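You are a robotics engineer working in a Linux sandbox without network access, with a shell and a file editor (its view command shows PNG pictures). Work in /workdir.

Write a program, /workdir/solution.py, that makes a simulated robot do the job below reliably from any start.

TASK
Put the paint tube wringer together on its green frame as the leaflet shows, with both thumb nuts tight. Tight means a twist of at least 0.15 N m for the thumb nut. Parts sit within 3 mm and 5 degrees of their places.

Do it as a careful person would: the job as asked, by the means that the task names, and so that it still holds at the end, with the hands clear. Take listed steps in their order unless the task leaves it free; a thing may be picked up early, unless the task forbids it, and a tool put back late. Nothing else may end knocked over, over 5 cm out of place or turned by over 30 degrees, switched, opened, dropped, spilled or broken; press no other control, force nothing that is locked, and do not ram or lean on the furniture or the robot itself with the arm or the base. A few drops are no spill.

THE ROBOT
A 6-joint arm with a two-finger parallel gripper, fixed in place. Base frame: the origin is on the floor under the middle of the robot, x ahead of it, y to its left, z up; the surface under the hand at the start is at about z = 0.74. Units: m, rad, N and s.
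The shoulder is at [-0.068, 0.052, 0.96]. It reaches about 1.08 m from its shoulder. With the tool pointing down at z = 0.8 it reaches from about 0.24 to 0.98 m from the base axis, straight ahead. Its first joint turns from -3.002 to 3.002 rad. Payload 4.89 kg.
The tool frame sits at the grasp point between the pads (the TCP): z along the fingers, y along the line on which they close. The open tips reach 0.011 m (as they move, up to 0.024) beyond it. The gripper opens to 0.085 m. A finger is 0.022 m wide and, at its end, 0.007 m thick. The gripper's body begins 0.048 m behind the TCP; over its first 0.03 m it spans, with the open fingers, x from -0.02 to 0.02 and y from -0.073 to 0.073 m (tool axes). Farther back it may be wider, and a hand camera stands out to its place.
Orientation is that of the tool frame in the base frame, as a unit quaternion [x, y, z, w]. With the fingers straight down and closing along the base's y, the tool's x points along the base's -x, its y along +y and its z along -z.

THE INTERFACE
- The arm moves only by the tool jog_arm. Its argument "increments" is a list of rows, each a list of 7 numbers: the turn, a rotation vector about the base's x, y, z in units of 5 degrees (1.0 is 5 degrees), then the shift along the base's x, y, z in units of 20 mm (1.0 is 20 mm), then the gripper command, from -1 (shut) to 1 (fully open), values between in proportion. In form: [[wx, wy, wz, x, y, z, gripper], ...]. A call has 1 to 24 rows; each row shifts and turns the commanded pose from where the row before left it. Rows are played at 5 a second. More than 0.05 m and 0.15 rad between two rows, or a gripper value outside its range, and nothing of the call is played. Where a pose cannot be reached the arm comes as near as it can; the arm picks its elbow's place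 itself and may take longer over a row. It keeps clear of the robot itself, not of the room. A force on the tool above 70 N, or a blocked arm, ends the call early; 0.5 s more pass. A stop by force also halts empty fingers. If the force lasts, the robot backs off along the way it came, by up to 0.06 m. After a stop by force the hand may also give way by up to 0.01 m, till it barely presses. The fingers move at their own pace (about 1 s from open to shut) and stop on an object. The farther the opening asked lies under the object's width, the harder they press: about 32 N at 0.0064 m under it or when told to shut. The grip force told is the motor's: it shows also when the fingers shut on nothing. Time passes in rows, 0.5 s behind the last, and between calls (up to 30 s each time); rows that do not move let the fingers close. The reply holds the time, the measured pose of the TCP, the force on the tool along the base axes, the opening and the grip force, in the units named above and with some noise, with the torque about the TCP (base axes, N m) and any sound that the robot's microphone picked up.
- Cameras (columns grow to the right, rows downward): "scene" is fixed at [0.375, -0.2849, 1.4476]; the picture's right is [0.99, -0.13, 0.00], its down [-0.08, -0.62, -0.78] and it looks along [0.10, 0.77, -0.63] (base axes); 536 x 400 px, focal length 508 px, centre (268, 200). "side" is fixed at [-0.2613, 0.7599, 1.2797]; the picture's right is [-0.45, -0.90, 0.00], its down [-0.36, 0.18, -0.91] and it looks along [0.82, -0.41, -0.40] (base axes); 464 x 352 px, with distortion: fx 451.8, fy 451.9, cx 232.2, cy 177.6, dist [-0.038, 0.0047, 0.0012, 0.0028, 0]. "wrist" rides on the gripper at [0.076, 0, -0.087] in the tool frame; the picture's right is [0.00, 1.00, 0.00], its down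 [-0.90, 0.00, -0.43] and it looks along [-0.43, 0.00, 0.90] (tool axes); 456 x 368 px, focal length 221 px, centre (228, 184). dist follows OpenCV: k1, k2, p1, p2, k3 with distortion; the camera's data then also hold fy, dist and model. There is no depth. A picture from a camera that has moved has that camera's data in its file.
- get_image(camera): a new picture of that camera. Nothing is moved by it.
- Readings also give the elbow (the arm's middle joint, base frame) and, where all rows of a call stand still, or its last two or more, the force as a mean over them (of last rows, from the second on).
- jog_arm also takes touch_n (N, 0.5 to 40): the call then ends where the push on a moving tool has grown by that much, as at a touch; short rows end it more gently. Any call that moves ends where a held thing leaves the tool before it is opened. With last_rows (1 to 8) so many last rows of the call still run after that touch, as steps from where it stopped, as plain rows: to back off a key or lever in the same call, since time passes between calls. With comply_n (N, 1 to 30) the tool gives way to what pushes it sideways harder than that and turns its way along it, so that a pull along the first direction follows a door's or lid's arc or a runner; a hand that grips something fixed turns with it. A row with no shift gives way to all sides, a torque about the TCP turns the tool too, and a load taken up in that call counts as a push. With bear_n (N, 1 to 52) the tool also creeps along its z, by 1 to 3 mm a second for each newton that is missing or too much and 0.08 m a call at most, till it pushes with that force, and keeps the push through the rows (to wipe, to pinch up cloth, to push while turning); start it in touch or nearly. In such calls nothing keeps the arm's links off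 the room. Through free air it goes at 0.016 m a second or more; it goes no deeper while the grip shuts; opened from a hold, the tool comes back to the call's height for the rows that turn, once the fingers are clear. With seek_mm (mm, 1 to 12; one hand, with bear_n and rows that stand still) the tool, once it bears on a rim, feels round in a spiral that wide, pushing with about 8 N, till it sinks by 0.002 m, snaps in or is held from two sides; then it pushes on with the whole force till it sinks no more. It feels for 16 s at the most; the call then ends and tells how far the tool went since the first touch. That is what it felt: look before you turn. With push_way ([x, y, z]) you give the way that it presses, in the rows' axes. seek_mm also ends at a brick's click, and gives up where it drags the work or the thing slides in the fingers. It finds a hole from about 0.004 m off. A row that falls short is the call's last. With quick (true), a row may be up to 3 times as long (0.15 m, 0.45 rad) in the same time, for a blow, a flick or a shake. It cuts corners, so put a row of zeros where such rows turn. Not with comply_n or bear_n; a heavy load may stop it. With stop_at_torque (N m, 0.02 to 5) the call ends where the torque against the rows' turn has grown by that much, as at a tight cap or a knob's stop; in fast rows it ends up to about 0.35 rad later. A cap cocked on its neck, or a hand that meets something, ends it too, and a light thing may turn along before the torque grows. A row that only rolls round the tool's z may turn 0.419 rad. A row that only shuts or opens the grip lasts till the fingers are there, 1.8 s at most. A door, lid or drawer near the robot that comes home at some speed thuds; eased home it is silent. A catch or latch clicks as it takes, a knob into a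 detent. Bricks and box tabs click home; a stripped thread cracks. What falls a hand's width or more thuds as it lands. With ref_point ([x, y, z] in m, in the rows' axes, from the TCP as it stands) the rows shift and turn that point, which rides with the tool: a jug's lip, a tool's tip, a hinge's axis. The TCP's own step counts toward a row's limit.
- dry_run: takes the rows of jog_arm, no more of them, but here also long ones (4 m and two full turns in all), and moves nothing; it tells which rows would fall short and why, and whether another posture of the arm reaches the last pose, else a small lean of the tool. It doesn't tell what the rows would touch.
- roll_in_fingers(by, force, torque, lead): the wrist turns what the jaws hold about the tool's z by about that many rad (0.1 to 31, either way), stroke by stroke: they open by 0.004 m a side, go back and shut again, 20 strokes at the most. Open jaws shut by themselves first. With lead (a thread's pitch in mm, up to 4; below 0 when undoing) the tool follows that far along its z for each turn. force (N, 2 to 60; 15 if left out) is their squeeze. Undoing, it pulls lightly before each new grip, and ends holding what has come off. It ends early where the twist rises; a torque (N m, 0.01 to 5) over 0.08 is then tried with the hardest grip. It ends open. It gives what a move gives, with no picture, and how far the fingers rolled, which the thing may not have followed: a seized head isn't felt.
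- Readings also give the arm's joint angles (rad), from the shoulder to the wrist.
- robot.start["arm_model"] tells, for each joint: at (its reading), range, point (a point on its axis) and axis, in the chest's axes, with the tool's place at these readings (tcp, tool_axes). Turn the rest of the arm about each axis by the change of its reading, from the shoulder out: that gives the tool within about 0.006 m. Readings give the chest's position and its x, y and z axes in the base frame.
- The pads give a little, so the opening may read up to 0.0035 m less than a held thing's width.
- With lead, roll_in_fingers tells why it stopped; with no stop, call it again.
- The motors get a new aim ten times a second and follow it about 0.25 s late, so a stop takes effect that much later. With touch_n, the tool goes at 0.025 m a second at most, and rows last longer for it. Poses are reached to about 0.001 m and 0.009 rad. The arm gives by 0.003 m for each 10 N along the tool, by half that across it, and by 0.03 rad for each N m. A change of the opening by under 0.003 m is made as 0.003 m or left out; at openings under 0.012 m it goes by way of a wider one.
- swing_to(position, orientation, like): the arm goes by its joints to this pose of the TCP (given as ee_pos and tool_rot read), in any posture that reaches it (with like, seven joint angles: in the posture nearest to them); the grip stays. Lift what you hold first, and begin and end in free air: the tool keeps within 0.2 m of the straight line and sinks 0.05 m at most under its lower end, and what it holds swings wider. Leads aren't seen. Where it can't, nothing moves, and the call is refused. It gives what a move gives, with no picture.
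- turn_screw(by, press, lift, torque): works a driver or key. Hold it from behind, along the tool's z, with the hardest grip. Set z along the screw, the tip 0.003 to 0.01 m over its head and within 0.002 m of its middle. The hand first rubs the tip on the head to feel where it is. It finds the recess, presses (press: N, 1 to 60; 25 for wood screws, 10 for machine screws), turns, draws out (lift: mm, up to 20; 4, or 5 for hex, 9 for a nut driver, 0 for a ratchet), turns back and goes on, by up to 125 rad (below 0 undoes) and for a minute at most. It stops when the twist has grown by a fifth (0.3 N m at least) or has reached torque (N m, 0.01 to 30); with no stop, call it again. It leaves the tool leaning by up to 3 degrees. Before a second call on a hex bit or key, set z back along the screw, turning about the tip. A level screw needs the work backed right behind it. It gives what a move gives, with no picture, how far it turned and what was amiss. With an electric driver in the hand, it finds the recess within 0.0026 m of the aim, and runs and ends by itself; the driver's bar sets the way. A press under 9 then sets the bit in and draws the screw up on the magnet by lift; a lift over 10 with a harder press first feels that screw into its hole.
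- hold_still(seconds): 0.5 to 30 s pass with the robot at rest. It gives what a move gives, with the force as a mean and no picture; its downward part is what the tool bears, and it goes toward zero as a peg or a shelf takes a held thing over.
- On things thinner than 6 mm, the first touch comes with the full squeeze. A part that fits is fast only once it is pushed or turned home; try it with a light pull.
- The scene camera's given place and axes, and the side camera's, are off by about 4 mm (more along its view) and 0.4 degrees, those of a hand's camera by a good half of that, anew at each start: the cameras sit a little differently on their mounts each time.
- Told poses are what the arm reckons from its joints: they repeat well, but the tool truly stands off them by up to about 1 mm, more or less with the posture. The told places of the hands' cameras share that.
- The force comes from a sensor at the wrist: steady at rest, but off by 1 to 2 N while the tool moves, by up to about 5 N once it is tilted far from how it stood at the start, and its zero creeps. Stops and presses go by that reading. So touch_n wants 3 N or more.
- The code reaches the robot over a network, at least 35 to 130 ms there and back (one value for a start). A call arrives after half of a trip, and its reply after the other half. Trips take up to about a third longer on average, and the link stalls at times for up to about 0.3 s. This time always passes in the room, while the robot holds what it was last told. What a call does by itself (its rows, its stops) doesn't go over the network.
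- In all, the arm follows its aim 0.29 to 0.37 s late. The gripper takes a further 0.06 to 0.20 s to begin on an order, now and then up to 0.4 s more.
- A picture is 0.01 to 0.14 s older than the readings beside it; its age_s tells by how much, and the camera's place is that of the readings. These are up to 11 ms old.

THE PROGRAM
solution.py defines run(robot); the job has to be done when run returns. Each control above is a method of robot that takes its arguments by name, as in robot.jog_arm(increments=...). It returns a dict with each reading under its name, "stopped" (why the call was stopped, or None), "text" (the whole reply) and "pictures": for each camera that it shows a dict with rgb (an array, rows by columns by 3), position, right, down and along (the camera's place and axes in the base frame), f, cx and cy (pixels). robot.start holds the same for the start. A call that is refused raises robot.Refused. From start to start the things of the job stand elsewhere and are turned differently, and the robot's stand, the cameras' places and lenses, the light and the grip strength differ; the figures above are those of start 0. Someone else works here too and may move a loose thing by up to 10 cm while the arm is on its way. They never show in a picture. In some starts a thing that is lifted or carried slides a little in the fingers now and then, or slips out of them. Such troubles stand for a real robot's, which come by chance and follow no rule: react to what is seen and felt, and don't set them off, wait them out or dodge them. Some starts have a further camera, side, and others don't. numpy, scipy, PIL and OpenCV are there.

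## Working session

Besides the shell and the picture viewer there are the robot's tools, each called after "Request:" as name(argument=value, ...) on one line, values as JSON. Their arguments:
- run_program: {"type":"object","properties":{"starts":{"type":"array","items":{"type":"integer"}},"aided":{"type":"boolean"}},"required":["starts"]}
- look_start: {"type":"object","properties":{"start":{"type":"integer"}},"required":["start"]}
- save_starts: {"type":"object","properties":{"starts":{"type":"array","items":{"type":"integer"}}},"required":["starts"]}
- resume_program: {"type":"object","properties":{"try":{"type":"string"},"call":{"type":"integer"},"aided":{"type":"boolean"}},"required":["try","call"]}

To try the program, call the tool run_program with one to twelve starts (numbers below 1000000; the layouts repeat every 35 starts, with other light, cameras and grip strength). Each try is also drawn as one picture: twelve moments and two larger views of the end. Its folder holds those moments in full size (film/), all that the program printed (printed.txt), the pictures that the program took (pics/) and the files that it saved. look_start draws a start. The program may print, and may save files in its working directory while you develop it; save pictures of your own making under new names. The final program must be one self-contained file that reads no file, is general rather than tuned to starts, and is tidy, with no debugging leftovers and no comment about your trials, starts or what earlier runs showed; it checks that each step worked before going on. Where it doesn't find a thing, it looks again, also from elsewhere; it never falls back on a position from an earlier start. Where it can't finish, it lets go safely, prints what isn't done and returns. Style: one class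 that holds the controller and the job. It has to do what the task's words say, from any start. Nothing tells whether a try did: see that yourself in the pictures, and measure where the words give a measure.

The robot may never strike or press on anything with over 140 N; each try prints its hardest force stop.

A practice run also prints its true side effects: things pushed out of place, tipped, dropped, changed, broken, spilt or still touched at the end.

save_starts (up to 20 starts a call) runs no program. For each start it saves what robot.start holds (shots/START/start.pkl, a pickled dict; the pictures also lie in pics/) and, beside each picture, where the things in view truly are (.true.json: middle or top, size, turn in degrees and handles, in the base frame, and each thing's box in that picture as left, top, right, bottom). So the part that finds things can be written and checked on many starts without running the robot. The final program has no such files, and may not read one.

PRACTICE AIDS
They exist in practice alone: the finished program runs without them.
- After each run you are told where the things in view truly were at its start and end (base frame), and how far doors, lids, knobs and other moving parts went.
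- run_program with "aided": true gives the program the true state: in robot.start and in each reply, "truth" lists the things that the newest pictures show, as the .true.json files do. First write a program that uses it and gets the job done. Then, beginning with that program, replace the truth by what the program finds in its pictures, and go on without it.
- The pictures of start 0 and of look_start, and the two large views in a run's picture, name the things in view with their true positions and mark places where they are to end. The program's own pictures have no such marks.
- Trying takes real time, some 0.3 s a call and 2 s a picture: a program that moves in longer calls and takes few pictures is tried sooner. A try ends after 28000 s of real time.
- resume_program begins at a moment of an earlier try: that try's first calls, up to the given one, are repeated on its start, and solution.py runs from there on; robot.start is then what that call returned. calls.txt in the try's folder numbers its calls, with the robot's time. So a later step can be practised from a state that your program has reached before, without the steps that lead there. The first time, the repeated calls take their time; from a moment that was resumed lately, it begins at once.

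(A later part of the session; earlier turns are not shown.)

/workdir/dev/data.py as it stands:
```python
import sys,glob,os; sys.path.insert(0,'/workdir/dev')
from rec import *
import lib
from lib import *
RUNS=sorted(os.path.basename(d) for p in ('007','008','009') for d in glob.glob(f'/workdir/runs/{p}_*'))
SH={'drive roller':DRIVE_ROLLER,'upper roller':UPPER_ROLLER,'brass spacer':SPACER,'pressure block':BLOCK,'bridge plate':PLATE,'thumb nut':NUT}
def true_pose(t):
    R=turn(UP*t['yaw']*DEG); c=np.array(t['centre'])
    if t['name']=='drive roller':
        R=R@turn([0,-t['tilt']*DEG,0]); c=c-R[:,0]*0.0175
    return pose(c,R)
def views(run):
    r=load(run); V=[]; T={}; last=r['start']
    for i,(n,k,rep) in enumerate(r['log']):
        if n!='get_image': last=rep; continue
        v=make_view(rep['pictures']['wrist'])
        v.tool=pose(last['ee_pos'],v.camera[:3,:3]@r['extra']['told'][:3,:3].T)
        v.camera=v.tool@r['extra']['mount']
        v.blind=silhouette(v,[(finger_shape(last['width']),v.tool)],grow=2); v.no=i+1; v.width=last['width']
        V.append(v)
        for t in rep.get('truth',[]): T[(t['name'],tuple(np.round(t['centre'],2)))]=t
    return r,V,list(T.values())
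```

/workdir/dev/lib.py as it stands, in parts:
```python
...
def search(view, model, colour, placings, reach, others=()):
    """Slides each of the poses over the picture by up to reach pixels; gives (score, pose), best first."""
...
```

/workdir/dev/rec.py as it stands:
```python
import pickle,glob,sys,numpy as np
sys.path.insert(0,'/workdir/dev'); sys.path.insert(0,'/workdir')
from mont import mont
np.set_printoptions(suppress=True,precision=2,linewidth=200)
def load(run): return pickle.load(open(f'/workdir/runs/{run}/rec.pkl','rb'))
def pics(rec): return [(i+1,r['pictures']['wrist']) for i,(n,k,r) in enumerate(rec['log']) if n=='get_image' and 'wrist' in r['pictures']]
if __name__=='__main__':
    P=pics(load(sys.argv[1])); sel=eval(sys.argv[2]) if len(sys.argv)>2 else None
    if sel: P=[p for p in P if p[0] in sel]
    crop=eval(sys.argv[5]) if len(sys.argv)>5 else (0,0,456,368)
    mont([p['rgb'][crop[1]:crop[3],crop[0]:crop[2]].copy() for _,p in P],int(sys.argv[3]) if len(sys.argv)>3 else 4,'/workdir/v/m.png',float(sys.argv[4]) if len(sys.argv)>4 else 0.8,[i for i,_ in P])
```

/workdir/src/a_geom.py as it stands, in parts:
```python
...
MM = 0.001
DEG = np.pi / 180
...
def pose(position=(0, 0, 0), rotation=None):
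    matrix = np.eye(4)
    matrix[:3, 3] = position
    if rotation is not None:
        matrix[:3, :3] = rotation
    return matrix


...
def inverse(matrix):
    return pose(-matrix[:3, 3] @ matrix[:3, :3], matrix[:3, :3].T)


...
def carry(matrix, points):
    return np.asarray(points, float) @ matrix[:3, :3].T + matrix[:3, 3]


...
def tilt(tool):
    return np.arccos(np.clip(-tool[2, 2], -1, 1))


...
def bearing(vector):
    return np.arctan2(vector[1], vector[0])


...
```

Request:
run_program(starts=[0,1,2,3], aided=true)

```text
start 0: the program ran to its end; ended at 753 s after 237 calls; force stops 0; side effects: none; picture: runs/014_start0/film.png
truly, at the start (base frame, m): drive roller middle [0.588, 0.182, 0.757], turned 142.0 degrees; upper roller middle [0.468, 0.379, 0.753], turned 164.0 degrees; brass spacer middle [0.578, 0.332, 0.746], turned -65.0 degrees; pressure block middle [0.679, 0.527, 0.747], turned 119.0 degrees; brass spacer middle [0.724, 0.487, 0.746], turned 143.0 degrees; pressure block middle [0.351, 0.534, 0.747], turned -35.0 degrees; bridge plate middle [0.517, 0.571, 0.745], turned -137.0 degrees; thumb nut middle [0.381, 0.33, 0.748], turned 84.0 degrees; thumb nut middle [0.612, 0.571, 0.748], turned 122.0 degrees; teal colour block middle [0.272, 0.668, 0.748], turned -39.0 degrees; knurled knob middle [0.187, 0.739, 0.748], turned -45.0 degrees
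truly, at the end (base frame, m): drive roller middle [0.656, 0.433, 0.782], turned -45.0 degrees; upper roller middle [0.643, 0.446, 0.81], turned 135.0 degrees; brass spacer middle [0.675, 0.414, 0.796], turned -45.0 degrees; pressure block middle [0.612, 0.477, 0.825], turned 135.0 degrees; brass spacer middle [0.612, 0.478, 0.796], turned -45.0 degrees; pressure block middle [0.675, 0.414, 0.825], turned -45.0 degrees; bridge plate middle [0.644, 0.445, 0.838], turned 135.0 degrees; thumb nut middle [0.688, 0.426, 0.851], turned 51.0 degrees; thumb nut middle [0.599, 0.465, 0.851], turned 93.0 degrees; roller rest middle [0.778, 0.297, 0.753], turned -45.0 degrees; leaflet middle [0.857, 0.629, 0.873], turned -53.0 degrees

start 1: the program ran to its end; ended at 724 s after 243 calls; force stops 0; side effects: none; picture: runs/014_start1/film.png
truly, at the start (base frame, m): drive roller middle [0.716, 0.297, 0.757], turned -149.0 degrees; upper roller middle [0.498, 0.403, 0.753], turned 156.0 degrees; brass spacer middle [0.539, 0.651, 0.746], turned -36.0 degrees; pressure block middle [0.476, 0.79, 0.747], turned 111.0 degrees; brass spacer middle [0.493, 0.602, 0.746], turned -64.0 degrees; pressure block middle [0.441, 0.625, 0.747], turned 154.0 degrees; bridge plate middle [0.526, 0.494, 0.745], turned 137.0 degrees; thumb nut middle [0.425, 0.572, 0.748], turned -114.0 degrees; thumb nut middle [0.325, 0.626, 0.748], turned -27.0 degrees
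truly, at the end (base frame, m): drive roller middle [0.656, 0.575, 0.782], turned -45.0 degrees; upper roller middle [0.642, 0.588, 0.81], turned 135.0 degrees; brass spacer middle [0.611, 0.619, 0.796], turned -45.0 degrees; pressure block middle [0.675, 0.555, 0.825], turned 135.0 degrees; brass spacer middle [0.675, 0.555, 0.796], turned -45.0 degrees; pressure block middle [0.611, 0.619, 0.825], turned 135.0 degrees; bridge plate middle [0.644, 0.586, 0.838], turned 135.0 degrees; thumb nut middle [0.599, 0.606, 0.851], turned -144.0 degrees; thumb nut middle [0.688, 0.568, 0.851], turned -72.0 degrees; roller rest middle [0.778, 0.438, 0.753], turned -45.0 degrees; leaflet middle [0.735, 0.797, 0.873], turned -31.0 degrees

start 2: the program ran to its end; ended at 795 s after 239 calls; force stops 0; side effects: none; picture: runs/014_start2/film.png
truly, at the start (base frame, m): drive roller middle [0.386, 0.424, 0.757], turned -45.0 degrees; upper roller middle [0.517, 0.286, 0.753], turned -21.0 degrees; brass spacer middle [0.41, 0.675, 0.746], turned 36.0 degrees; pressure block middle [0.475, 0.788, 0.747], turned -132.0 degrees; brass spacer middle [0.504, 0.657, 0.746], turned -95.0 degrees; pressure block middle [0.346, 0.709, 0.747], turned -123.0 degrees; bridge plate middle [0.505, 0.461, 0.745], turned -34.0 degrees; thumb nut middle [0.611, 0.471, 0.748], turned -15.0 degrees; thumb nut middle [0.688, 0.526, 0.748], turned 154.0 degrees
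truly, at the end (base frame, m): drive roller middle [0.551, 0.539, 0.782], turned -45.0 degrees; upper roller middle [0.537, 0.553, 0.81], turned -45.0 degrees; brass spacer middle [0.569, 0.52, 0.796], turned -45.0 degrees; pressure block middle [0.569, 0.52, 0.825], turned 135.0 degrees; brass spacer middle [0.505, 0.584, 0.796], turned -45.0 degrees; pressure block middle [0.505, 0.584, 0.825], turned -45.0 degrees; bridge plate middle [0.537, 0.552, 0.838], turned -44.0 degrees; thumb nut middle [0.493, 0.571, 0.851], turned -130.0 degrees; thumb nut middle [0.582, 0.533, 0.851], turned 128.0 degrees; roller rest middle [0.672, 0.403, 0.753], turned -45.0 degrees; leaflet middle [0.776, 0.645, 0.873], turned -49.0 degrees

start 3: the program ran to its end; ended at 913 s after 431 calls; force stops 0; side effects: none; picture: runs/014_start3/film.png
truly, at the start (base frame, m): drive roller middle [0.696, 0.156, 0.757], turned -23.0 degrees; upper roller middle [0.522, 0.405, 0.753], turned 151.0 degrees; brass spacer middle [0.42, 0.361, 0.746], turned -141.0 degrees; pressure block middle [0.434, 0.55, 0.747], turned -137.0 degrees; brass spacer middle [0.614, 0.265, 0.746], turned -15.0 degrees; pressure block middle [0.715, 0.534, 0.747], turned 139.0 degrees; bridge plate middle [0.547, 0.56, 0.745], turned 114.0 degrees; thumb nut middle [0.746, 0.434, 0.748], turned 149.0 degrees; thumb nut middle [0.845, 0.361, 0.748], turned 105.0 degrees; teal colour block middle [0.272, 0.668, 0.748], turned -39.0 degrees; knurled knob middle [0.187, 0.739, 0.748], turned -45.0 degrees; red colour block middle [0.332, 0.728, 0.748], turned -39.0 degrees; pink colour block middle [0.392, 0.788, 0.748], turned -52.0 degrees
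truly, at the end (base frame, m): drive roller middle [0.656, 0.433, 0.782], turned -45.0 degrees; upper roller middle [0.645, 0.445, 0.81], turned 135.0 degrees; brass spacer middle [0.675, 0.413, 0.796], turned -45.0 degrees; pressure block middle [0.675, 0.413, 0.825], turned 135.0 degrees; brass spacer middle [0.611, 0.477, 0.796], turned -45.0 degrees; pressure block middle [0.612, 0.477, 0.825], turned 135.0 degrees; bridge plate middle [0.592, 0.382, 0.751], turned 122.0 degrees; thumb nut middle [0.746, 0.434, 0.748], turned 149.0 degrees; thumb nut middle [0.845, 0.361, 0.748], turned 105.0 degrees; leaflet middle [0.895, 0.564, 0.873], turned -49.0 degrees; roller rest middle [0.778, 0.297, 0.753], turned -45.0 degrees
```

```bash
cd /workdir && cat > dev/summ.py <<'E'
"""summ.py RUNPREFIX: short verdict of each run from its notes"""
import sys,glob,re,os
for d in sorted(glob.glob(f'/workdir/runs/{sys.argv[1]}*'),key=lambda d:(d.split('_')[0],int(d.split('start')[-1]))):
    L=open(d+'/notes.txt').read().split('\n')
    c=lambda w:sum(w in l for l in L)
    ins=[(l.split()[2][:3],float(re.search(r'short (\S+)',l)[1])) for l in L if '] insert' in l]
    print(os.path.basename(d),'grips',c('] closed'),'indirect',c('direct False'),'surveys',c('survey'),'lost',c('] lost'),'|',' '.join(f'{n}{s}' for n,s in ins),[l for l in L if 'Not done' in l or 'Error' in l or 'cpu' in l])
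E
python3 dev/summ.py 014; grep -n "bridge" -A3 runs/014_start3/notes.txt | cut -c1-170 | sed -n 5,70p; grep "roll " runs/014_start0/notes.txt
```

```text
014_start0 grips 10 indirect 1 surveys 0 lost 0 | dri-0.2 bra0.0 bra-0.4 upp0.6 pre-0.5 pre-0.6 bri0.7 thu6.6 thu6.8 ['[237] cpu 38']
014_start1 grips 9 indirect 0 surveys 0 lost 0 | dri0.5 bra-0.1 bra-0.3 upp-2.2 pre-0.2 pre-1.2 bri0.5 thu13.3 thu6.7 thu7.1 ['[243] cpu 34']
014_start2 grips 10 indirect 1 surveys 0 lost 0 | dri-0.5 bra38.7 bra0.3 bra-0.3 upp-1.0 pre-0.4 pre-0.5 bri0.6 thu6.7 thu7.1 ['[239] cpu 38']
014_start3 grips 8 indirect 15 surveys 0 lost 2 | dri0.2 bra-0.2 bra-0.6 upp0.3 pre-0.6 pre2.1 pre1.9 ["[431] Not done: the bridge plate isn't fitted", '[431] cpu 112']
--
100:[173] grip bridge plate 13 tilt 0 direct True gap 30.0
101:[175] sight bridge plate 0.89 [-0.2 -0.  -0. ]
102-[177] down [-0.1 -0.3  0.5] [0.8, 0.5, 0.2]
103-[178] closed 0.0559 31.3 [1.4, 0.1, 0.5]
104-[180] hold 0.92 [ 0.   0.2 16.3] [ 0.3  0.2 -0. ] [ 0. -0.  0.] 0.0559
--
106:[194] found bridge plate [  85. -103.    5.] 0.78
107-[194] found thumb nut [81. 65.  8.] 0.73
108-[194] found thumb nut [202.  82.   8.] 0.69
109:[194] grip bridge plate 11 tilt 0 direct True gap 13.9
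110:[196] sight bridge plate 0.81 [-0.3 -0.1  0. ]
111-[198] down [0.2 0.6 0.2] [0.6, 0.1, 0.1]
112-[199] closed 0.0559 31.1 [-0.2, -0.5, 0.9]
113-[201] hold 0.78 [ 0.6  0.2 16.5] [ 0.1  0.2 -0.1] [-0.   0.1 -0.1] 0.0559
--
115:[215] found bridge plate [ 12. -79.   5.] 0.27
116-[215] found thumb nut [203.  82.   8.] 0.79
117-[215] found thumb nut [81. 65.  8.] 0.78
118:[215] grip bridge plate 394 tilt 0 direct True gap -5.6
119:[217] sight bridge plate 0.37 [-5.5  3.3  0. ]
120-[219] down [ 0.3 -0.7 -9.2] [-0.1, -0.5, 0.7]
121:[220] grip bridge plate 330 tilt 0 direct True gap -4.1
122:[222] sight bridge plate 0.37 [ 0.9 -1.5  0. ]
123-[224] down [-0.  -0.3 -8.3] [1.0, 0.0, 1.0]
124:[225] grip bridge plate 322 tilt 0 direct True gap -3.6
125:[228] sight bridge plate 0.33 [ 0.8 -2.2  0. ]
126-[230] down [-0.4  0.1 -8.2] [0.0, 0.4, 1.1]
127:[231] grip bridge plate 303 tilt 15 direct False gap -0.7
128:[233] sight bridge plate 0.26 [ 0.8 -1.7  0. ]
129-[235] down [  1.2  -2.1 -11.2] [1.0, -1.5, 0.6]
130:[236] grip bridge plate 287 tilt 0 direct True gap -2.0
131:[238] sight bridge plate 0.31 [-1.1  1.9  0. ]
132-[240] down [-0.5 -0.3 -8.3] [0.0, -0.1, 1.6]
133:[253] found bridge plate [  8. -78.   5.] 0.27
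134-[253] found thumb nut [81. 65.  8.] 0.74
135-[253] found thumb nut [203.  82.   8.] 0.69
136:[253] grip bridge plate 400 tilt 5 direct False gap -4.0
137:[255] sight bridge plate 0.41 [-2.5 -1.3  0. ]
138:[255] grip bridge plate 317 tilt 0 direct True gap -3.7
139:[257] sight bridge plate 0.38 [-0.2  0.2  0. ]
140-[259] down [-1.1 -1.  -8.2] [0.5, -0.8, 1.6]
141:[260] grip bridge plate 321 tilt 10 direct False gap -1.5
142:[262] sight bridge plate 0.5 [ 0.4 -0.2  0. ]
143-[264] down [  2.   -1.9 -10.3] [0.6, -0.9, 1.0]
144:[265] grip bridge plate 329 tilt 0 direct True gap -3.8
145:[268] sight bridge plate 0.32 [ 0.3 -2.2  0. ]
146-[270] down [-1.3 -0.7 -8.1] [0.4, -0.2, 2.1]
147:[271] grip bridge plate 299 tilt 15 direct False gap -0.5
148:[273] sight bridge plate 0.27 [ 1.6 -1.8 -0. ]
149-[275] down [  1.2  -2.2 -10.7] [0.2, -2.0, -0.1]
150:[288] found bridge plate [  8. -79.   5.] 0.27
151-[288] found thumb nut [203.  82.   8.] 0.78
152-[288] found thumb nut [81. 66.  8.] 0.76
153:[288] grip bridge plate 395 tilt 10 direct False gap -3.7
154:[290] sight bridge plate 0.54 [-2.  -1.1  0. ]
155:[290] grip bridge plate 318 tilt 0 direct True gap -3.7
156:[292] sight bridge plate 0.37 [-0.9  1.3  0. ]
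157-[294] down [-0.8 -0.2 -8.2] [0.5, -0.5, 0.7]
158:[295] grip bridge plate 329 tilt 10 direct False gap -1.8
159:[297] sight bridge plate 0.5 [ 0.8 -1.   0. ]
160-[299] down [  1.2  -1.7 -10.3] [-0.1, -0.4, 1.4]
161:[300] grip bridge plate 328 tilt 0 direct True gap -3.8
162:[303] sight bridge plate 0.32 [ 0.3 -2.3  0. ]
163-[305] down [-0.5 -0.5 -8.2] [0.5, -0.5, 0.3]
164:[306] grip bridge plate 296 tilt 15 direct False gap -0.4
[212] roll 18.326 7 3.3 None
[213] roll 15.708 6 4.7 None
[214] roll 3.997 4 4.4 the twist at the wrist rose to the torque asked for
[232] roll 18.5 7 2.0 None
[233] roll 15.708 6 4.6 None
[234] roll 3.543 4 5.1 the twist at the wrist rose to the torque asked for
```

View /workdir/runs/014_start3/film.png

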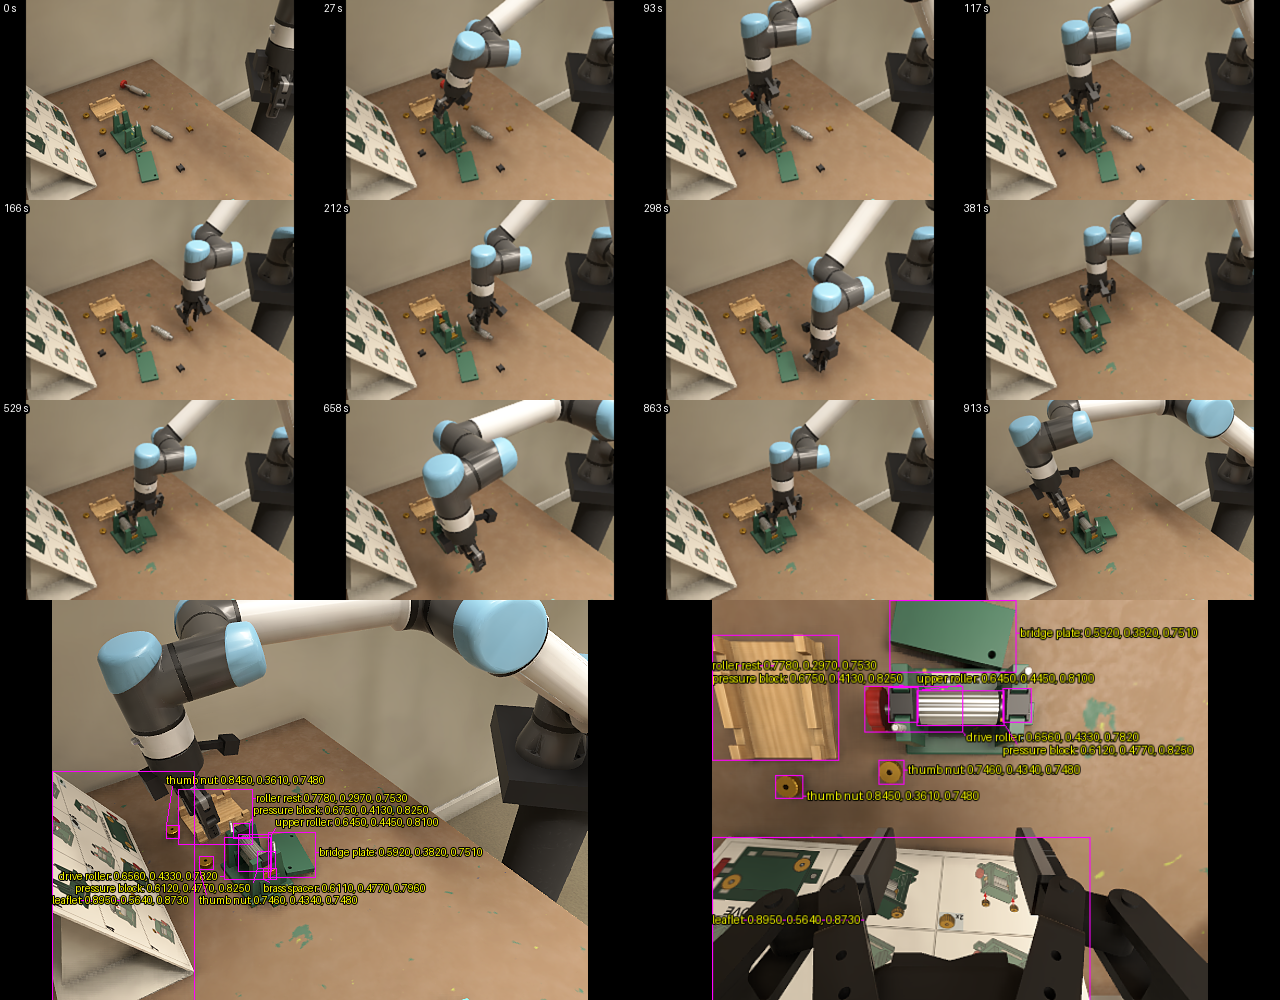

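```bash
cd /workdir && cat > dev/calls.py <<'E'
"""calls.py RUN FROM TO: readings and truth (frame coordinates) for a range of calls"""
from data import *
r=load(sys.argv[1]); F=inverse(r['extra']['frame']); a,b=int(sys.argv[2]),int(sys.argv[3]); name=sys.argv[4] if len(sys.argv)>4 else None
fy=bearing(r['extra']['frame'][:,0])/DEG
for i in range(a,b+1):
    n,k,rep=r['log'][i-1]
    if n=='get_image':
        print(i,'pic',[(t['name'][:9],np.round(carry(F,t['centre'])/MM).tolist(),round(t['yaw']-fy),t['tilt']) for t in rep.get('truth',[]) if name and name in t['name']])
    else:
        T=pose(rep['ee_pos'],Rotation.from_quat(rep['tool_rot']).as_matrix())
        print(i,n[:4],len(k.get('increments',[])),rep['time_s'],np.round(carry(F,rep['ee_pos'])/MM,1),round(bearing((F@T)[:,0])/DEG),round(tilt(T)/DEG),'w',rep['width'],rep['grip_force'],rep['wrist_force'],rep['stopped'] or '',[l for l in rep['text'].split('\n') if 'sound' in l or 'heard' in l] or '')
E
cd dev; python3 calls.py 014_start3 177 183 bridge; python3 calls.py 014_start3 198 205 bridge;  python3 calls.py 014_start3 213 217 bridge; sed -n 75,100p ../runs/014_start3/notes.txt | cut -c1-160
```

```text
177 jog_ 9 340.4 [-149.    13.    20.7] 159 0 w 0.0725 0.1 [0.8, 0.5, 0.2]  
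178 jog_ 2 342.8 [-149.   13.   21.] 159 0 w 0.0559 31.3 [1.4, 0.1, 0.5]  
179 jog_ 8 345.2 [-149.    13.1   75.8] 159 0 w 0.0559 31.9 [0.5, 0.2, -1.7]  
180 pic [('bridge pl', [-150.0, 14.0, 61.0], 159, 0)]
181 jog_ 15 348.8 [  0.1  -0.2 149.3] 180 0 w 0.0367 1.3 [0.2, 0.2, 0.1] stopped in row 14: the held thing left the tool; the commanded pose is now the measured one 
182 pic [('bridge pl', [84.0, -100.0, 11.0], 170, 176)]
183 jog_ 16 353.0 [252.7  44.1 185.3] -90 5 w 0.0 26.3 [0.7, 0.0, 0.1]  
198 jog_ 9 385.9 [  85.  -103.6   21.1] 167 0 w 0.072 0.1 [0.6, 0.1, 0.1]  
199 jog_ 2 387.7 [  85.  -103.6   21.3] 167 0 w 0.0559 31.1 [-0.2, -0.5, 0.9]  
200 jog_ 8 390.1 [  84.7 -103.7   76.5] 167 0 w 0.0559 31.3 [0.7, 0.0, -1.9]  
201 pic [('bridge pl', [84.0, -103.0, 61.0], 167, 180)]
202 jog_ 14 393.1 [ -0.1   0.3 149.9] 180 0 w 0.0432 1.1 [0.6, -0.2, -0.7] stopped in row 12: the held thing left the tool; the commanded pose is now the measured one 
203 pic [('bridge pl', [9.0, -79.0, 15.0], 166, 166)]
204 jog_ 16 397.3 [253.   45.  185.2] -90 6 w 0.0 25.8 [0.6, -0.1, 0.2]  
205 pic [('bridge pl', [8.0, -81.0, 12.0], 167, 171)]
213 pic [('bridge pl', [8.0, -81.0, 12.0], 167, 171)]
214 jog_ 16 417.4 [  2.9  81.1 187.2] -90 11 w 0.0 26.1 [0.2, -0.6, 0.2]  
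215 pic [('bridge pl', [8.0, -81.0, 12.0], 167, 171)]
216 jog_ 15 424.8 [ 11.8 -79.3  76.8] -13 0 w 0.0643 0.0 [0.6, -0.5, 0.1]  
217 pic [('bridge pl', [8.0, -81.0, 12.0], 167, 171)]
[144] settled [-0.02 -0.16 -0.53] 0.21
[145]   press False -0.6 None
[145] insert pressure block (0, 0) short -0.6 [-0.3 -0.3] [-1.2, -0.3, 5.9] [-0.11, 0.03, 0.01]
[148] grip pressure block 11 tilt 0 direct True gap 30.0
[150] sight pressure block 0.76 [-0.4 -0.1 -0. ]
[152] down [-0.3  0.6 -0.3] [0.5, -0.4, 0.8]
[153] closed 0.0187 31.9 [0.6, -0.5, 0.7]
[155] hold 0.63 [-0.7 -0.  24.2] [-0.1 -0.   0. ] [ 0.  -0.   0.1] 0.0187
[157] hold 0.67 [-0.9  0.1 24.2] [-0.2  0.1  0. ] [-0.  -0.  -0.1] 0.0187
[157] line up: frame 0.73 [-0.1   0.38  0.01] -0.01 off [  0.2   0.1 -31.9]
[158] settled [ 0.12  0.05 -0.13] 0.32
[159] hold 0.58 [-0.8  0.1 24.2] [ 0.1  0.  -0. ] [-0.   0.  -0.2] 0.0187
[159] line up: frame 0.73 [-0.23  0.2   0.12] -0.06 off [-0.1  0.  -0. ]
[160] settled [-0.07  0.02 -0.02] 0.14
[161]   press True 2.1 stopped in row 11: the force on the tool changed by as much as was asked; the commanded pose now lies on the row's line, as far along as 
[162]   press True 2.1 stopped in row 3: the force on the tool changed by as much as was asked; the commanded pose now lies on the row's line, as far along as t
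[162] insert pressure block (0, 0) short 2.1 [-0.1  0.1] [1.1, 0.2, 1.1] [-0.03, 0.17, 0.0]
[164] hold 0.55 [ 0.5  0.1 24.2] [ 1.3 -0.   0. ] [-0.  -0.  -0.1] 0.0187
[164] line up: frame 0.72 [-0.3   0.35 -0.01] -0.06 off [0.6 0.9 0.5]
[166] settled [ 0.02  0.02 -0.54] 0.12
[167]   press True 13.4 stopped in row 6: the force on the tool changed by as much as was asked; the commanded pose now lies on the row's line, as far along as 
[168]   press True 11.8 stopped in row 5: the force on the tool changed by as much as was asked; the commanded pose now lies on the row's line, as far along as 
[169]   press True 1.9 stopped in row 8: the force on the tool changed by as much as was asked; the commanded pose now lies on the row's line, as far along as t
[170]   press True 1.9 stopped in row 3: the force on the tool changed by as much as was asked; the commanded pose now lies on the row's line, as far along as t
[170] insert pressure block (0, 0) short 1.9 [0.5 1.1] [-2.7, -2.1, 1.1] [0.03, 0.2, 0.03]
[173] grip bridge plate 13 tilt 0 direct True gap 30.0
```

```bash
cd /workdir/dev && python3 - <<'E'
from data import *
r=load('014_start3'); F=inverse(r['extra']['frame'])
for c in (181,202):
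    n,k,rep=r['log'][c-1]; prev=r['log'][c-3][2]
    p=np.array(prev['ee_pos'])
    for row in k['increments']:
        p=p+np.array(row[3:6])*0.02
        print(np.round(carry(F,p)/MM),np.round(row[:3],2),row[6])
    print(rep['text'])
E
```

```text
[-149.   13.  101.] [0. 0. 0.] -1.0
[-149.   13.  125.] [0. 0. 0.] -1.0
[-149.   13.  150.] [0. 0. 0.] -1.0
[-130.   11.  150.] [0.   0.   0.53] -1.0
[-112.   10.  150.] [0.   0.   0.53] -1.0
[-93.   8. 150.] [0.   0.   0.53] -1.0
[-75.   6. 150.] [0.   0.   0.53] -1.0
[-56.   5. 150.] [0.   0.   0.53] -1.0
[-37.   3. 150.] [0.   0.   0.53] -1.0
[-19.   2. 150.] [0.   0.   0.53] -1.0
[  0.  -0. 150.] [0.   0.   0.53] -1.0
[  0.  -0. 149.] [-0. -0. -0.] -1.0
[  0.  -0. 149.] [0. 0. 0.] -1.0
[  0.  -0. 149.] [0. 0. 0.] -1.0
[  0.  -0. 149.] [0. 0. 0.] -1.0
time_s: 348.8
ee_pos: [0.6434, 0.4443, 0.8885]
tool_rot: [0.383, 0.924, -0.001, -0.001]
wrist_force: [0.2, 0.2, 0.1]
mean force: [0.66, 0.29, 0.52]
wrist_torque: [-0.07, 0.03, 0.0]
width: 0.0367
grip_force: 1.3
joint angles: [0.468, 0.672, 0.0, 1.325, 1.995, 1.571, 1.251]
elbow: [0.2927, 0.1259, 1.293]
joints allow a turn about the tool's z of: [1.745, -4.189]
chest position: [-0.0001, 0.0, 0.96]
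chest axes: [[1.0, 0.0, 0.0], [0.0, 1.0, 0.0001], [0.0, -0.0001, 1.0]]
stopped in row 14: the held thing left the tool; the commanded pose is now the measured one
[  85. -104.  101.] [0. 0. 0.] -1.0
[  85. -104.  125.] [0. 0. 0.] -1.0
[  85. -104.  150.] [0. 0. 0.] -1.0
[ 73. -89. 150.] [-0.   -0.    0.36] -1.0
[ 61. -74. 150.] [-0.   -0.    0.36] -1.0
[ 49. -59. 150.] [-0.   -0.    0.36] -1.0
[ 37. -45. 150.] [-0.   -0.    0.36] -1.0
[ 25. -30. 150.] [-0.   -0.    0.36] -1.0
[ 13. -15. 150.] [-0.   -0.    0.36] -1.0
[  0.  -0. 150.] [-0.   -0.    0.36] -1.0
[  0.  -0. 149.] [0. 0. 0.] -1.0
[  0.  -0. 149.] [0. 0. 0.] -1.0
[  0.  -0. 149.] [0. 0. 0.] -1.0
[  0.  -0. 149.] [0. 0. 0.] -1.0
time_s: 393.1
ee_pos: [0.6436, 0.4447, 0.8891]
tool_rot: [0.383, 0.924, -0.003, 0.002]
wrist_force: [0.6, -0.2, -0.7]
wrist_torque: [0.01, 0.07, 0.02]
width: 0.0432
grip_force: 1.1
joint angles: [0.469, 0.672, 0.0, 1.321, 1.991, 1.578, 1.255]
elbow: [0.2929, 0.1259, 1.2919]
joints allow a turn about the tool's z of: [1.745, -4.189]
chest position: [-0.0001, 0.0001, 0.96]
chest axes: [[1.0, 0.0, 0.0], [0.0, 1.0, 0.0], [0.0, 0.0, 1.0]]
stopped in row 12: the held thing left the tool; the commanded pose is now the measured one
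```

Request:
run_program(starts=[4,5,6,7,8,9,10,11], aided=true)

```text
start 4: the program ran to its end; ended at 745 s after 259 calls; force stops 0; side effects: none; picture: runs/015_start4/film.png
truly, at the start (base frame, m): drive roller middle [0.816, 0.183, 0.757], turned -140.0 degrees; upper roller middle [0.699, 0.551, 0.753], turned 2.0 degrees; brass spacer middle [0.663, 0.622, 0.746], turned 44.0 degrees; pressure block middle [0.479, 0.436, 0.747], turned -21.0 degrees; brass spacer middle [0.518, 0.617, 0.746], turned -31.0 degrees; pressure block middle [0.547, 0.383, 0.747], turned -34.0 degrees; bridge plate middle [0.613, 0.221, 0.745], turned -76.0 degrees; thumb nut middle [0.347, 0.494, 0.748], turned 177.0 degrees; thumb nut middle [0.493, 0.512, 0.748], turned 178.0 degrees; teal colour block middle [0.272, 0.668, 0.748], turned -39.0 degrees; knurled knob middle [0.187, 0.739, 0.748], turned -45.0 degrees; red colour block middle [0.332, 0.728, 0.748], turned -39.0 degrees
truly, at the end (base frame, m): drive roller middle [0.655, 0.433, 0.782], turned -45.0 degrees; upper roller middle [0.643, 0.447, 0.81], turned -45.0 degrees; brass spacer middle [0.611, 0.478, 0.796], turned -45.0 degrees; pressure block middle [0.675, 0.414, 0.825], turned -45.0 degrees; brass spacer middle [0.675, 0.414, 0.796], turned -45.0 degrees; pressure block middle [0.611, 0.478, 0.825], turned -45.0 degrees; bridge plate middle [0.644, 0.446, 0.838], turned 135.0 degrees; thumb nut middle [0.688, 0.426, 0.851], turned 132.0 degrees; thumb nut middle [0.599, 0.465, 0.851], turned 149.0 degrees; roller rest middle [0.783, 0.264, 0.753], turned -41.0 degrees; leaflet middle [0.878, 0.639, 0.873], turned -44.0 degrees

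start 5: the program ran to its end; ended at 1521 s after 999 calls; force stops 0; side effects: none; picture: runs/015_start5/film.png
truly, at the start (base frame, m): drive roller middle [0.907, 0.484, 0.757], turned -74.0 degrees; upper roller middle [0.508, 0.431, 0.763], turned -107.0 degrees; brass spacer middle [0.63, 0.474, 0.746], turned -113.0 degrees; pressure block middle [0.639, 0.688, 0.747], turned 164.0 degrees; brass spacer middle [0.584, 0.511, 0.746], turned -78.0 degrees; pressure block middle [0.549, 0.777, 0.747], turned -24.0 degrees; bridge plate middle [0.489, 0.422, 0.745], turned 129.0 degrees; thumb nut middle [0.458, 0.559, 0.748], turned -43.0 degrees; thumb nut middle [0.539, 0.612, 0.748], turned 35.0 degrees
truly, at the end (base frame, m):

start 6: the program ran to its end; ended at 791 s after 263 calls; force stops 0; side effects: none; picture: runs/015_start6/film.png
truly, at the start (base frame, m): drive roller middle [0.655, 0.351, 0.757], turned 12.0 degrees; upper roller middle [0.756, 0.618, 0.753], turned -82.0 degrees; brass spacer middle [0.42, 0.753, 0.746], turned 131.0 degrees; pressure block middle [0.396, 0.8, 0.747], turned 166.0 degrees; brass spacer middle [0.36, 0.576, 0.746], turned 7.0 degrees; pressure block middle [0.499, 0.541, 0.747], turned -166.0 degrees; bridge plate middle [0.509, 0.398, 0.745], turned 124.0 degrees; thumb nut middle [0.485, 0.674, 0.748], turned 30.0 degrees; thumb nut middle [0.55, 0.739, 0.748], turned 102.0 degrees
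truly, at the end (base frame, m): drive roller middle [0.621, 0.61, 0.782], turned -45.0 degrees; upper roller middle [0.608, 0.623, 0.81], turned 135.0 degrees; brass spacer middle [0.576, 0.654, 0.796], turned 135.0 degrees; pressure block middle [0.64, 0.59, 0.825], turned 136.0 degrees; brass spacer middle [0.64, 0.591, 0.796], turned -44.0 degrees; pressure block middle [0.576, 0.654, 0.825], turned -45.0 degrees; bridge plate middle [0.608, 0.622, 0.838], turned -45.0 degrees; thumb nut middle [0.564, 0.641, 0.851], turned 23.0 degrees; thumb nut middle [0.653, 0.603, 0.851], turned 41.0 degrees; roller rest middle [0.742, 0.474, 0.753], turned -45.0 degrees; leaflet middle [0.861, 0.789, 0.873], turned -41.0 degrees

start 7: the program ran to its end; ended at 728 s after 227 calls; force stops 0; side effects: none; picture: runs/015_start7/film.png
truly, at the start (base frame, m): drive roller middle [0.727, 0.274, 0.757], turned -131.0 degrees; upper roller middle [0.571, 0.389, 0.753], turned -176.0 degrees; brass spacer middle [0.485, 0.522, 0.746], turned -133.0 degrees; pressure block middle [0.53, 0.452, 0.747], turned 21.0 degrees; brass spacer middle [0.396, 0.426, 0.746], turned 48.0 degrees; pressure block middle [0.512, 0.327, 0.747], turned -120.0 degrees; bridge plate middle [0.749, 0.544, 0.745], turned -41.0 degrees; thumb nut middle [0.492, 0.666, 0.748], turned 8.0 degrees; thumb nut middle [0.387, 0.534, 0.748], turned 64.0 degrees; roller rest middle [0.742, 0.403, 0.753], turned -45.0 degrees
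truly, at the end (base frame, m): drive roller middle [0.62, 0.539, 0.782], turned -45.0 degrees; upper roller middle [0.608, 0.552, 0.81], turned 135.0 degrees; brass spacer middle [0.576, 0.583, 0.796], turned 135.0 degrees; pressure block middle [0.576, 0.584, 0.825], turned 135.0 degrees; brass spacer middle [0.64, 0.519, 0.796], turned 135.0 degrees; pressure block middle [0.64, 0.52, 0.825], turned -45.0 degrees; bridge plate middle [0.609, 0.552, 0.838], turned -45.0 degrees; thumb nut middle [0.564, 0.571, 0.851], turned -27.0 degrees; thumb nut middle [0.653, 0.532, 0.851], turned 16.0 degrees; roller rest middle [0.742, 0.403, 0.753], turned -45.0 degrees; leaflet middle [0.875, 0.679, 0.873], turned -41.0 degrees

start 8: the program ran to its end; ended at 984 s after 375 calls; force stops 0; side effects: none; picture: runs/015_start8/film.png
truly, at the start (base frame, m): drive roller middle [0.867, 0.214, 0.757], turned 45.0 degrees; upper roller middle [0.615, 0.355, 0.753], turned -57.0 degrees; brass spacer middle [0.525, 0.521, 0.746], turned 110.0 degrees; pressure block middle [0.483, 0.576, 0.747], turned 129.0 degrees; brass spacer middle [0.586, 0.643, 0.746], turned -50.0 degrees; pressure block middle [0.622, 0.585, 0.747], turned 68.0 degrees; bridge plate middle [0.459, 0.385, 0.745], turned -162.0 degrees; thumb nut middle [0.758, 0.411, 0.748], turned -16.0 degrees; thumb nut middle [0.658, 0.548, 0.748], turned -167.0 degrees
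truly, at the end (base frame, m): drive roller middle [0.656, 0.433, 0.782], turned -45.0 degrees; upper roller middle [0.643, 0.447, 0.81], turned -45.0 degrees; brass spacer middle [0.611, 0.478, 0.796], turned 135.0 degrees; pressure block middle [0.675, 0.414, 0.825], turned 135.0 degrees; brass spacer middle [0.675, 0.414, 0.796], turned -45.0 degrees; pressure block middle [0.612, 0.478, 0.825], turned 135.0 degrees; bridge plate middle [0.643, 0.446, 0.838], turned 135.0 degrees; thumb nut middle [0.688, 0.427, 0.851], turned -57.0 degrees; thumb nut middle [0.599, 0.465, 0.851], turned -173.0 degrees; roller rest middle [0.778, 0.297, 0.753], turned -45.0 degrees; leaflet middle [0.875, 0.643, 0.873], turned -44.0 degrees

start 9: the program ran to its end; ended at 1132 s after 361 calls; force stops 0; side effects: none; picture: runs/015_start9/film.png
truly, at the start (base frame, m): drive roller middle [0.857, 0.26, 0.757], turned -118.0 degrees; upper roller middle [0.885, 0.509, 0.753], turned 101.0 degrees; brass spacer middle [0.415, 0.744, 0.746], turned 137.0 degrees; pressure block middle [0.585, 0.68, 0.747], turned 53.0 degrees; brass spacer middle [0.602, 0.371, 0.746], turned 142.0 degrees; pressure block middle [0.639, 0.708, 0.747], turned -146.0 degrees; bridge plate middle [0.551, 0.437, 0.745], turned 31.0 degrees; thumb nut middle [0.455, 0.583, 0.748], turned 60.0 degrees; thumb nut middle [0.475, 0.647, 0.748], turned 92.0 degrees
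truly, at the end (base frame, m): drive roller middle [0.691, 0.539, 0.782], turned -45.0 degrees; upper roller middle [0.678, 0.552, 0.81], turned -45.0 degrees; brass spacer middle [0.71, 0.52, 0.796], turned 135.0 degrees; pressure block middle [0.71, 0.52, 0.825], turned 135.0 degrees; brass spacer middle [0.647, 0.584, 0.796], turned 135.0 degrees; pressure block middle [0.647, 0.584, 0.825], turned 135.0 degrees; bridge plate middle [0.679, 0.552, 0.838], turned -45.0 degrees; thumb nut middle [0.723, 0.533, 0.851], turned 15.0 degrees; thumb nut middle [0.634, 0.571, 0.851], turned 46.0 degrees; roller rest middle [0.813, 0.403, 0.753], turned -45.0 degrees; leaflet middle [0.832, 0.8, 0.873], turned -43.0 degrees

start 10: the program ran to its end; ended at 776 s after 254 calls; force stops 0; side effects: none; picture: runs/015_start10/film.png
truly, at the start (base frame, m): drive roller middle [0.81, 0.287, 0.764], turned -16.0 degrees; upper roller middle [0.58, 0.33, 0.763], turned 79.0 degrees; brass spacer middle [0.454, 0.666, 0.746], turned 144.0 degrees; pressure block middle [0.496, 0.578, 0.747], turned -79.0 degrees; brass spacer middle [0.679, 0.242, 0.746], turned -59.0 degrees; pressure block middle [0.396, 0.453, 0.747], turned 152.0 degrees; bridge plate middle [0.559, 0.362, 0.745], turned -39.0 degrees; thumb nut middle [0.292, 0.517, 0.748], turned 174.0 degrees; thumb nut middle [0.484, 0.425, 0.748], turned 122.0 degrees; teal colour block middle [0.237, 0.704, 0.748], turned -39.0 degrees; knurled knob middle [0.152, 0.774, 0.748], turned -45.0 degrees
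truly, at the end (base frame, m): drive roller middle [0.621, 0.468, 0.782], turned -45.0 degrees; upper roller middle [0.608, 0.48, 0.81], turned -45.0 degrees; brass spacer middle [0.576, 0.513, 0.796], turned 135.0 degrees; pressure block middle [0.576, 0.513, 0.825], turned -45.0 degrees; brass spacer middle [0.64, 0.449, 0.796], turned -45.0 degrees; pressure block middle [0.64, 0.449, 0.825], turned 135.0 degrees; bridge plate middle [0.608, 0.481, 0.838], turned -45.0 degrees; thumb nut middle [0.653, 0.462, 0.851], turned 129.0 degrees; thumb nut middle [0.564, 0.5, 0.851], turned 93.0 degrees; leaflet middle [0.869, 0.575, 0.873], turned -43.0 degrees; roller rest middle [0.802, 0.324, 0.753], turned -15.0 degrees

start 11: the program ran to its end; ended at 770 s after 255 calls; force stops 0; side effects: none; picture: runs/015_start11/film.png
truly, at the start (base frame, m): drive roller middle [0.71, 0.133, 0.757], turned -39.0 degrees; upper roller middle [0.826, 0.392, 0.753], turned 139.0 degrees; brass spacer middle [0.725, 0.489, 0.746], turned -153.0 degrees; pressure block middle [0.647, 0.531, 0.747], turned -158.0 degrees; brass spacer middle [0.612, 0.363, 0.746], turned -100.0 degrees; pressure block middle [0.576, 0.535, 0.747], turned 49.0 degrees; bridge plate middle [0.46, 0.45, 0.745], turned 91.0 degrees; thumb nut middle [0.541, 0.256, 0.748], turned -109.0 degrees; thumb nut middle [0.739, 0.383, 0.748], turned -92.0 degrees; teal colour block middle [0.272, 0.668, 0.748], turned -39.0 degrees; red colour block middle [0.332, 0.728, 0.748], turned -39.0 degrees
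truly, at the end (base frame, m): drive roller middle [0.657, 0.433, 0.782], turned -45.0 degrees; upper roller middle [0.644, 0.445, 0.81], turned 135.0 degrees; brass spacer middle [0.612, 0.477, 0.796], turned -45.0 degrees; pressure block middle [0.675, 0.414, 0.825], turned 135.0 degrees; brass spacer middle [0.675, 0.414, 0.796], turned -45.0 degrees; pressure block middle [0.612, 0.477, 0.825], turned 135.0 degrees; bridge plate middle [0.644, 0.446, 0.838], turned -45.0 degrees; thumb nut middle [0.688, 0.426, 0.851], turned -127.0 degrees; thumb nut middle [0.599, 0.465, 0.851], turned 132.0 degrees; roller rest middle [0.778, 0.297, 0.753], turned -45.0 degrees; leaflet middle [0.824, 0.616, 0.873], turned -44.0 degrees
```

```bash
cd /workdir; python3 dev/summ.py 015
```

```text
015_start4 grips 9 indirect 0 surveys 0 lost 0 | dri-0.8 bra40.7 bra-0.2 bra-0.4 upp-0.3 pre-0.0 pre-0.5 bri0.6 thu6.8 thu7.2 ['[259] cpu 32']
015_start5 grips 18 indirect 1 surveys 0 lost 5 | dri-0.0 bra-0.3 bra-0.0 upp0.7 pre-0.3 pre-0.1 bri0.6 thu13.4 thu13.6 thu13.6 thu13.6 thu13.4 thu13.3 thu13.4 thu13.7 thu13.7 thu13.4 thu13.5 thu13.7 thu13.5 thu13.6 thu13.5 thu13.6 thu13.8 thu13.8 thu13.9 thu13.7 thu13.8 thu13.6 thu13.8 thu13.8 thu13.7 thu13.6 thu13.7 thu13.8 thu13.5 thu13.6 thu13.6 thu13.5 thu13.7 thu13.7 thu13.9 thu13.5 thu13.5 thu13.7 thu13.3 thu13.7 thu13.6 thu13.4 thu13.4 thu13.7 thu13.6 thu13.6 thu13.4 thu13.4 ["[999] Not done: the thumb nut isn't fitted", '[999] cpu 86']
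015_start6 grips 9 indirect 0 surveys 0 lost 0 | dri-0.5 bra-0.1 bra-0.5 upp1.0 pre-0.4 pre-0.9 bri0.7 thu7.1 thu7.0 ['[263] cpu 33']
015_start7 grips 9 indirect 0 surveys 0 lost 0 | dri0.2 bra0.1 bra0.1 upp1.3 pre-0.4 pre-0.8 bri0.5 thu12.3 thu11.9 thu12.3 thu6.8 thu7.0 ['[227] cpu 34']
015_start8 grips 11 indirect 0 surveys 0 lost 0 | dri0.2 bra0.4 bra-0.4 upp2.7 upp2.7 upp2.8 upp2.9 upp2.8 upp2.9 upp2.9 upp2.8 upp0.2 pre-0.5 pre-0.5 bri0.4 thu6.9 thu6.6 ['[375] cpu 53']
015_start9 grips 11 indirect 0 surveys 0 lost 1 | dri0.8 bra-0.3 bra-0.2 upp-0.7 pre2.7 pre2.5 pre14.0 pre14.6 pre15.7 pre14.6 pre17.7 pre17.6 pre-0.3 pre1.9 bri0.8 thu12.9 thu6.4 thu7.1 ['[361] cpu 35']
015_start10 grips 9 indirect 0 surveys 0 lost 0 | dri0.7 bra-0.3 bra-0.3 upp0.4 pre-0.5 pre-0.5 bri0.5 thu6.8 thu6.8 ['[254] cpu 34']
015_start11 grips 10 indirect 1 surveys 0 lost 0 | dri0.8 bra-0.6 bra-0.3 upp0.9 pre-0.5 pre-0.6 bri0.6 thu6.4 thu7.0 ['[255] cpu 34']
```

```bash
cd /workdir && cat > dev/events.py <<'E'
"""events.py RUNPREFIX: from truth: slides in the fingers, losses, things that moved by themselves"""
from data import *
for d in sorted(glob.glob(f'/workdir/runs/{sys.argv[1]}*'),key=lambda d:(d.split('_')[0],int(d.split('start')[-1]))):
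    run=os.path.basename(d); r=load(run); F=inverse(r['extra']['frame']); print('==',run)
    last=r['start']; prev=None; known=[]; tclose=None; path=0
    for i,(n,k,rep) in enumerate(r['log'],1):
        if n!='get_image':
            if rep['grip_force']>20 and rep['width']>0.01 and last['grip_force']<20: tclose=rep['time_s']; path=0; prev=None
            path+=np.linalg.norm(np.array(rep['ee_pos'])-last['ee_pos'])
            if rep['stopped'] and 'left the tool' in rep['stopped']:
                print(f'  [{i}] LOST w0={last["width"]} at',np.round(carry(F,rep['ee_pos'])/MM),'from',np.round(carry(F,last['ee_pos'])/MM),'t',round(rep['time_s']-tclose,1),'path',round(path/MM),rep['stopped'][:18],len(k['increments']),'next:',[(t['name'],np.round(carry(F,t['centre'])/MM).tolist(),t['tilt']) for t in r['log'][i][2].get('truth',[]) if prev and t['name']==prev[0] and r['log'][i][0]=='get_image'])
            last=rep; continue
        T=pose(last['ee_pos'],Rotation.from_quat(last['tool_rot']).as_matrix())
        things=[t for t in rep.get('truth',[]) if t['name'] in SH]
        if last['grip_force']>20 and last['width']>0.01 and things:
            t=min(things,key=lambda t:np.linalg.norm(t['centre']-T[:3,3]))
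            p=carry(inverse(T),t['centre'])/MM
            cur=(t['name'],p,t['tilt']-(0 if 'roller' not in t['name'] else 0),tilt(T)/DEG)
            if prev and prev[0]==cur[0] and (np.linalg.norm(p-prev[1])>1.8 or abs(abs(cur[2]-cur[3])-abs(prev[2]-prev[3]))>3 and 'roller' not in t['name']):
                print(f'  [{i}] slid',t['name'],np.round(prev[1],1),'->',np.round(p,1),'tilt',prev[2],'->',cur[2],'tool tilt',round(prev[3]),round(cur[3]),'t',round(last['time_s']-tclose,1))
            prev=cur
        for t in things:
            c=np.array(t['centre'])
            if c[2]<0.775 and not any(t['name']==a and np.linalg.norm(c-b)<0.004 for a,b in known):
                if i>27: print(f'  [{i}] new place',t['name'],np.round(carry(F,c)/MM),t['tilt'])
                known.append((t['name'],c))
E
cd dev; python3 events.py 014; python3 events.py 015
```

```text
== 014_start0
  [124] new place pressure block [-40. 120.   7.] 0
== 014_start1
== 014_start2
  [60] new place brass spacer [-121.   80.    6.] 0
== 014_start3
  [80] slid brass spacer [ 0.6  0.9 23.6] -> [-1.6  0.8 23.2] tilt 0 -> 0 tool tilt 0 0 t 6.7
  [164] slid pressure block [-1.3  1.1 23.5] -> [-1.8  0.6 25.9] tilt 0 -> 1 tool tilt 0 0 t 18.5
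  [181] LOST w0=0.0559 at [  0.  -0. 149.] from [-149.   13.   76.] t 6.0 path 222 stopped in row 14: 15 next: [('bridge plate', [84.0, -100.0, 11.0], 176)]
  [182] new place bridge plate [  84. -100.   11.] 176
  [184] new place bridge plate [  85. -103.    6.] 180
  [202] LOST w0=0.0559 at [ -0.   0. 150.] from [  85. -104.   76.] t 5.4 path 208 stopped in row 12: 14 next: [('bridge plate', [9.0, -79.0, 15.0], 166)]
  [203] new place bridge plate [  9. -79.  15.] 166
== 015_start4
== 015_start5
  [63] LOST w0=0.0186 at [-42. -45. 164.] from [-39. -96.  85.] t 4.3 path 150 stopped in row 6:  12 next: [('brass spacer', [20.0, -89.0, 6.0], 0), ('brass spacer', [-42.0, -90.0, 6.0], 0)]
  [64] new place brass spacer [-42. -90.   6.] 0
  [138] LOST w0=0.0262 at [ -38. -207.   94.] from [ -37. -208.   39.] t 1.6 path 56 stopped in row 6:  8 next: []
  [139] new place upper roller [  33. -148.   14.] 38
  [141] new place upper roller [123. -88.  14.] 135
  [157] LOST w0=0.027 at [ 102. -101.   79.] from [117. -91.  32.] t 1.7 path 51 stopped in row 5:  8 next: []
  [268] LOST w0=0.0255 at [-103.  -41.  153.] from [-142.  -57.   83.] t 4.0 path 137 stopped in row 5:  11 next: [('thumb nut', [-161.0, -151.0, 8.0], 0), ('thumb nut', [-177.0, -41.0, 8.0], 180)]
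  [269] new place thumb nut [-177.  -41.    8.] 180
  [397] new place thumb nut [ -40. -117.    8.] 180
  [512] slid thumb nut [-2.8  0.6 19.8] -> [-2.5 -0.4 22.9] tilt 179 -> 179 tool tilt 0 0 t 144.6
  [522] LOST w0=0.0251 at [ -40. -119.   82.] from [ -40. -120.   28.] t 1.6 path 54 stopped in row 5:  8 next: []
  [523] new place thumb nut [ -52. -115.    8.] 180
== 015_start6
== 015_start7
== 015_start8
  [53] new place brass spacer [-132.   30.    6.] 0
  [235] new place upper roller [  61. -182.   14.] 11
== 015_start9
  [121] slid pressure block [-0.   0.  23.5] -> [-0.8  0.4 26. ] tilt 0 -> 0 tool tilt 0 0 t 6.2
  [218] new place pressure block [-101. -118.    7.] 0
  [248] slid pressure block [-1.  -0.4 23.2] -> [-1.1 -0.1 25.9] tilt 0 -> 0 tool tilt 0 0 t 5.8
  [320] LOST w0=0.0251 at [-100.  -82.  165.] from [-179. -136.   83.] t 4.6 path 181 stopped in row 8:  21 next: [('thumb nut', [-136.0, -107.0, 8.0], 0), ('thumb nut', [-45.0, -18.0, 111.0], 0)]
  [321] new place thumb nut [-136. -107.    8.] 0
== 015_start10
== 015_start11
  [126] new place pressure block [-200.   59.    6.] 0
```

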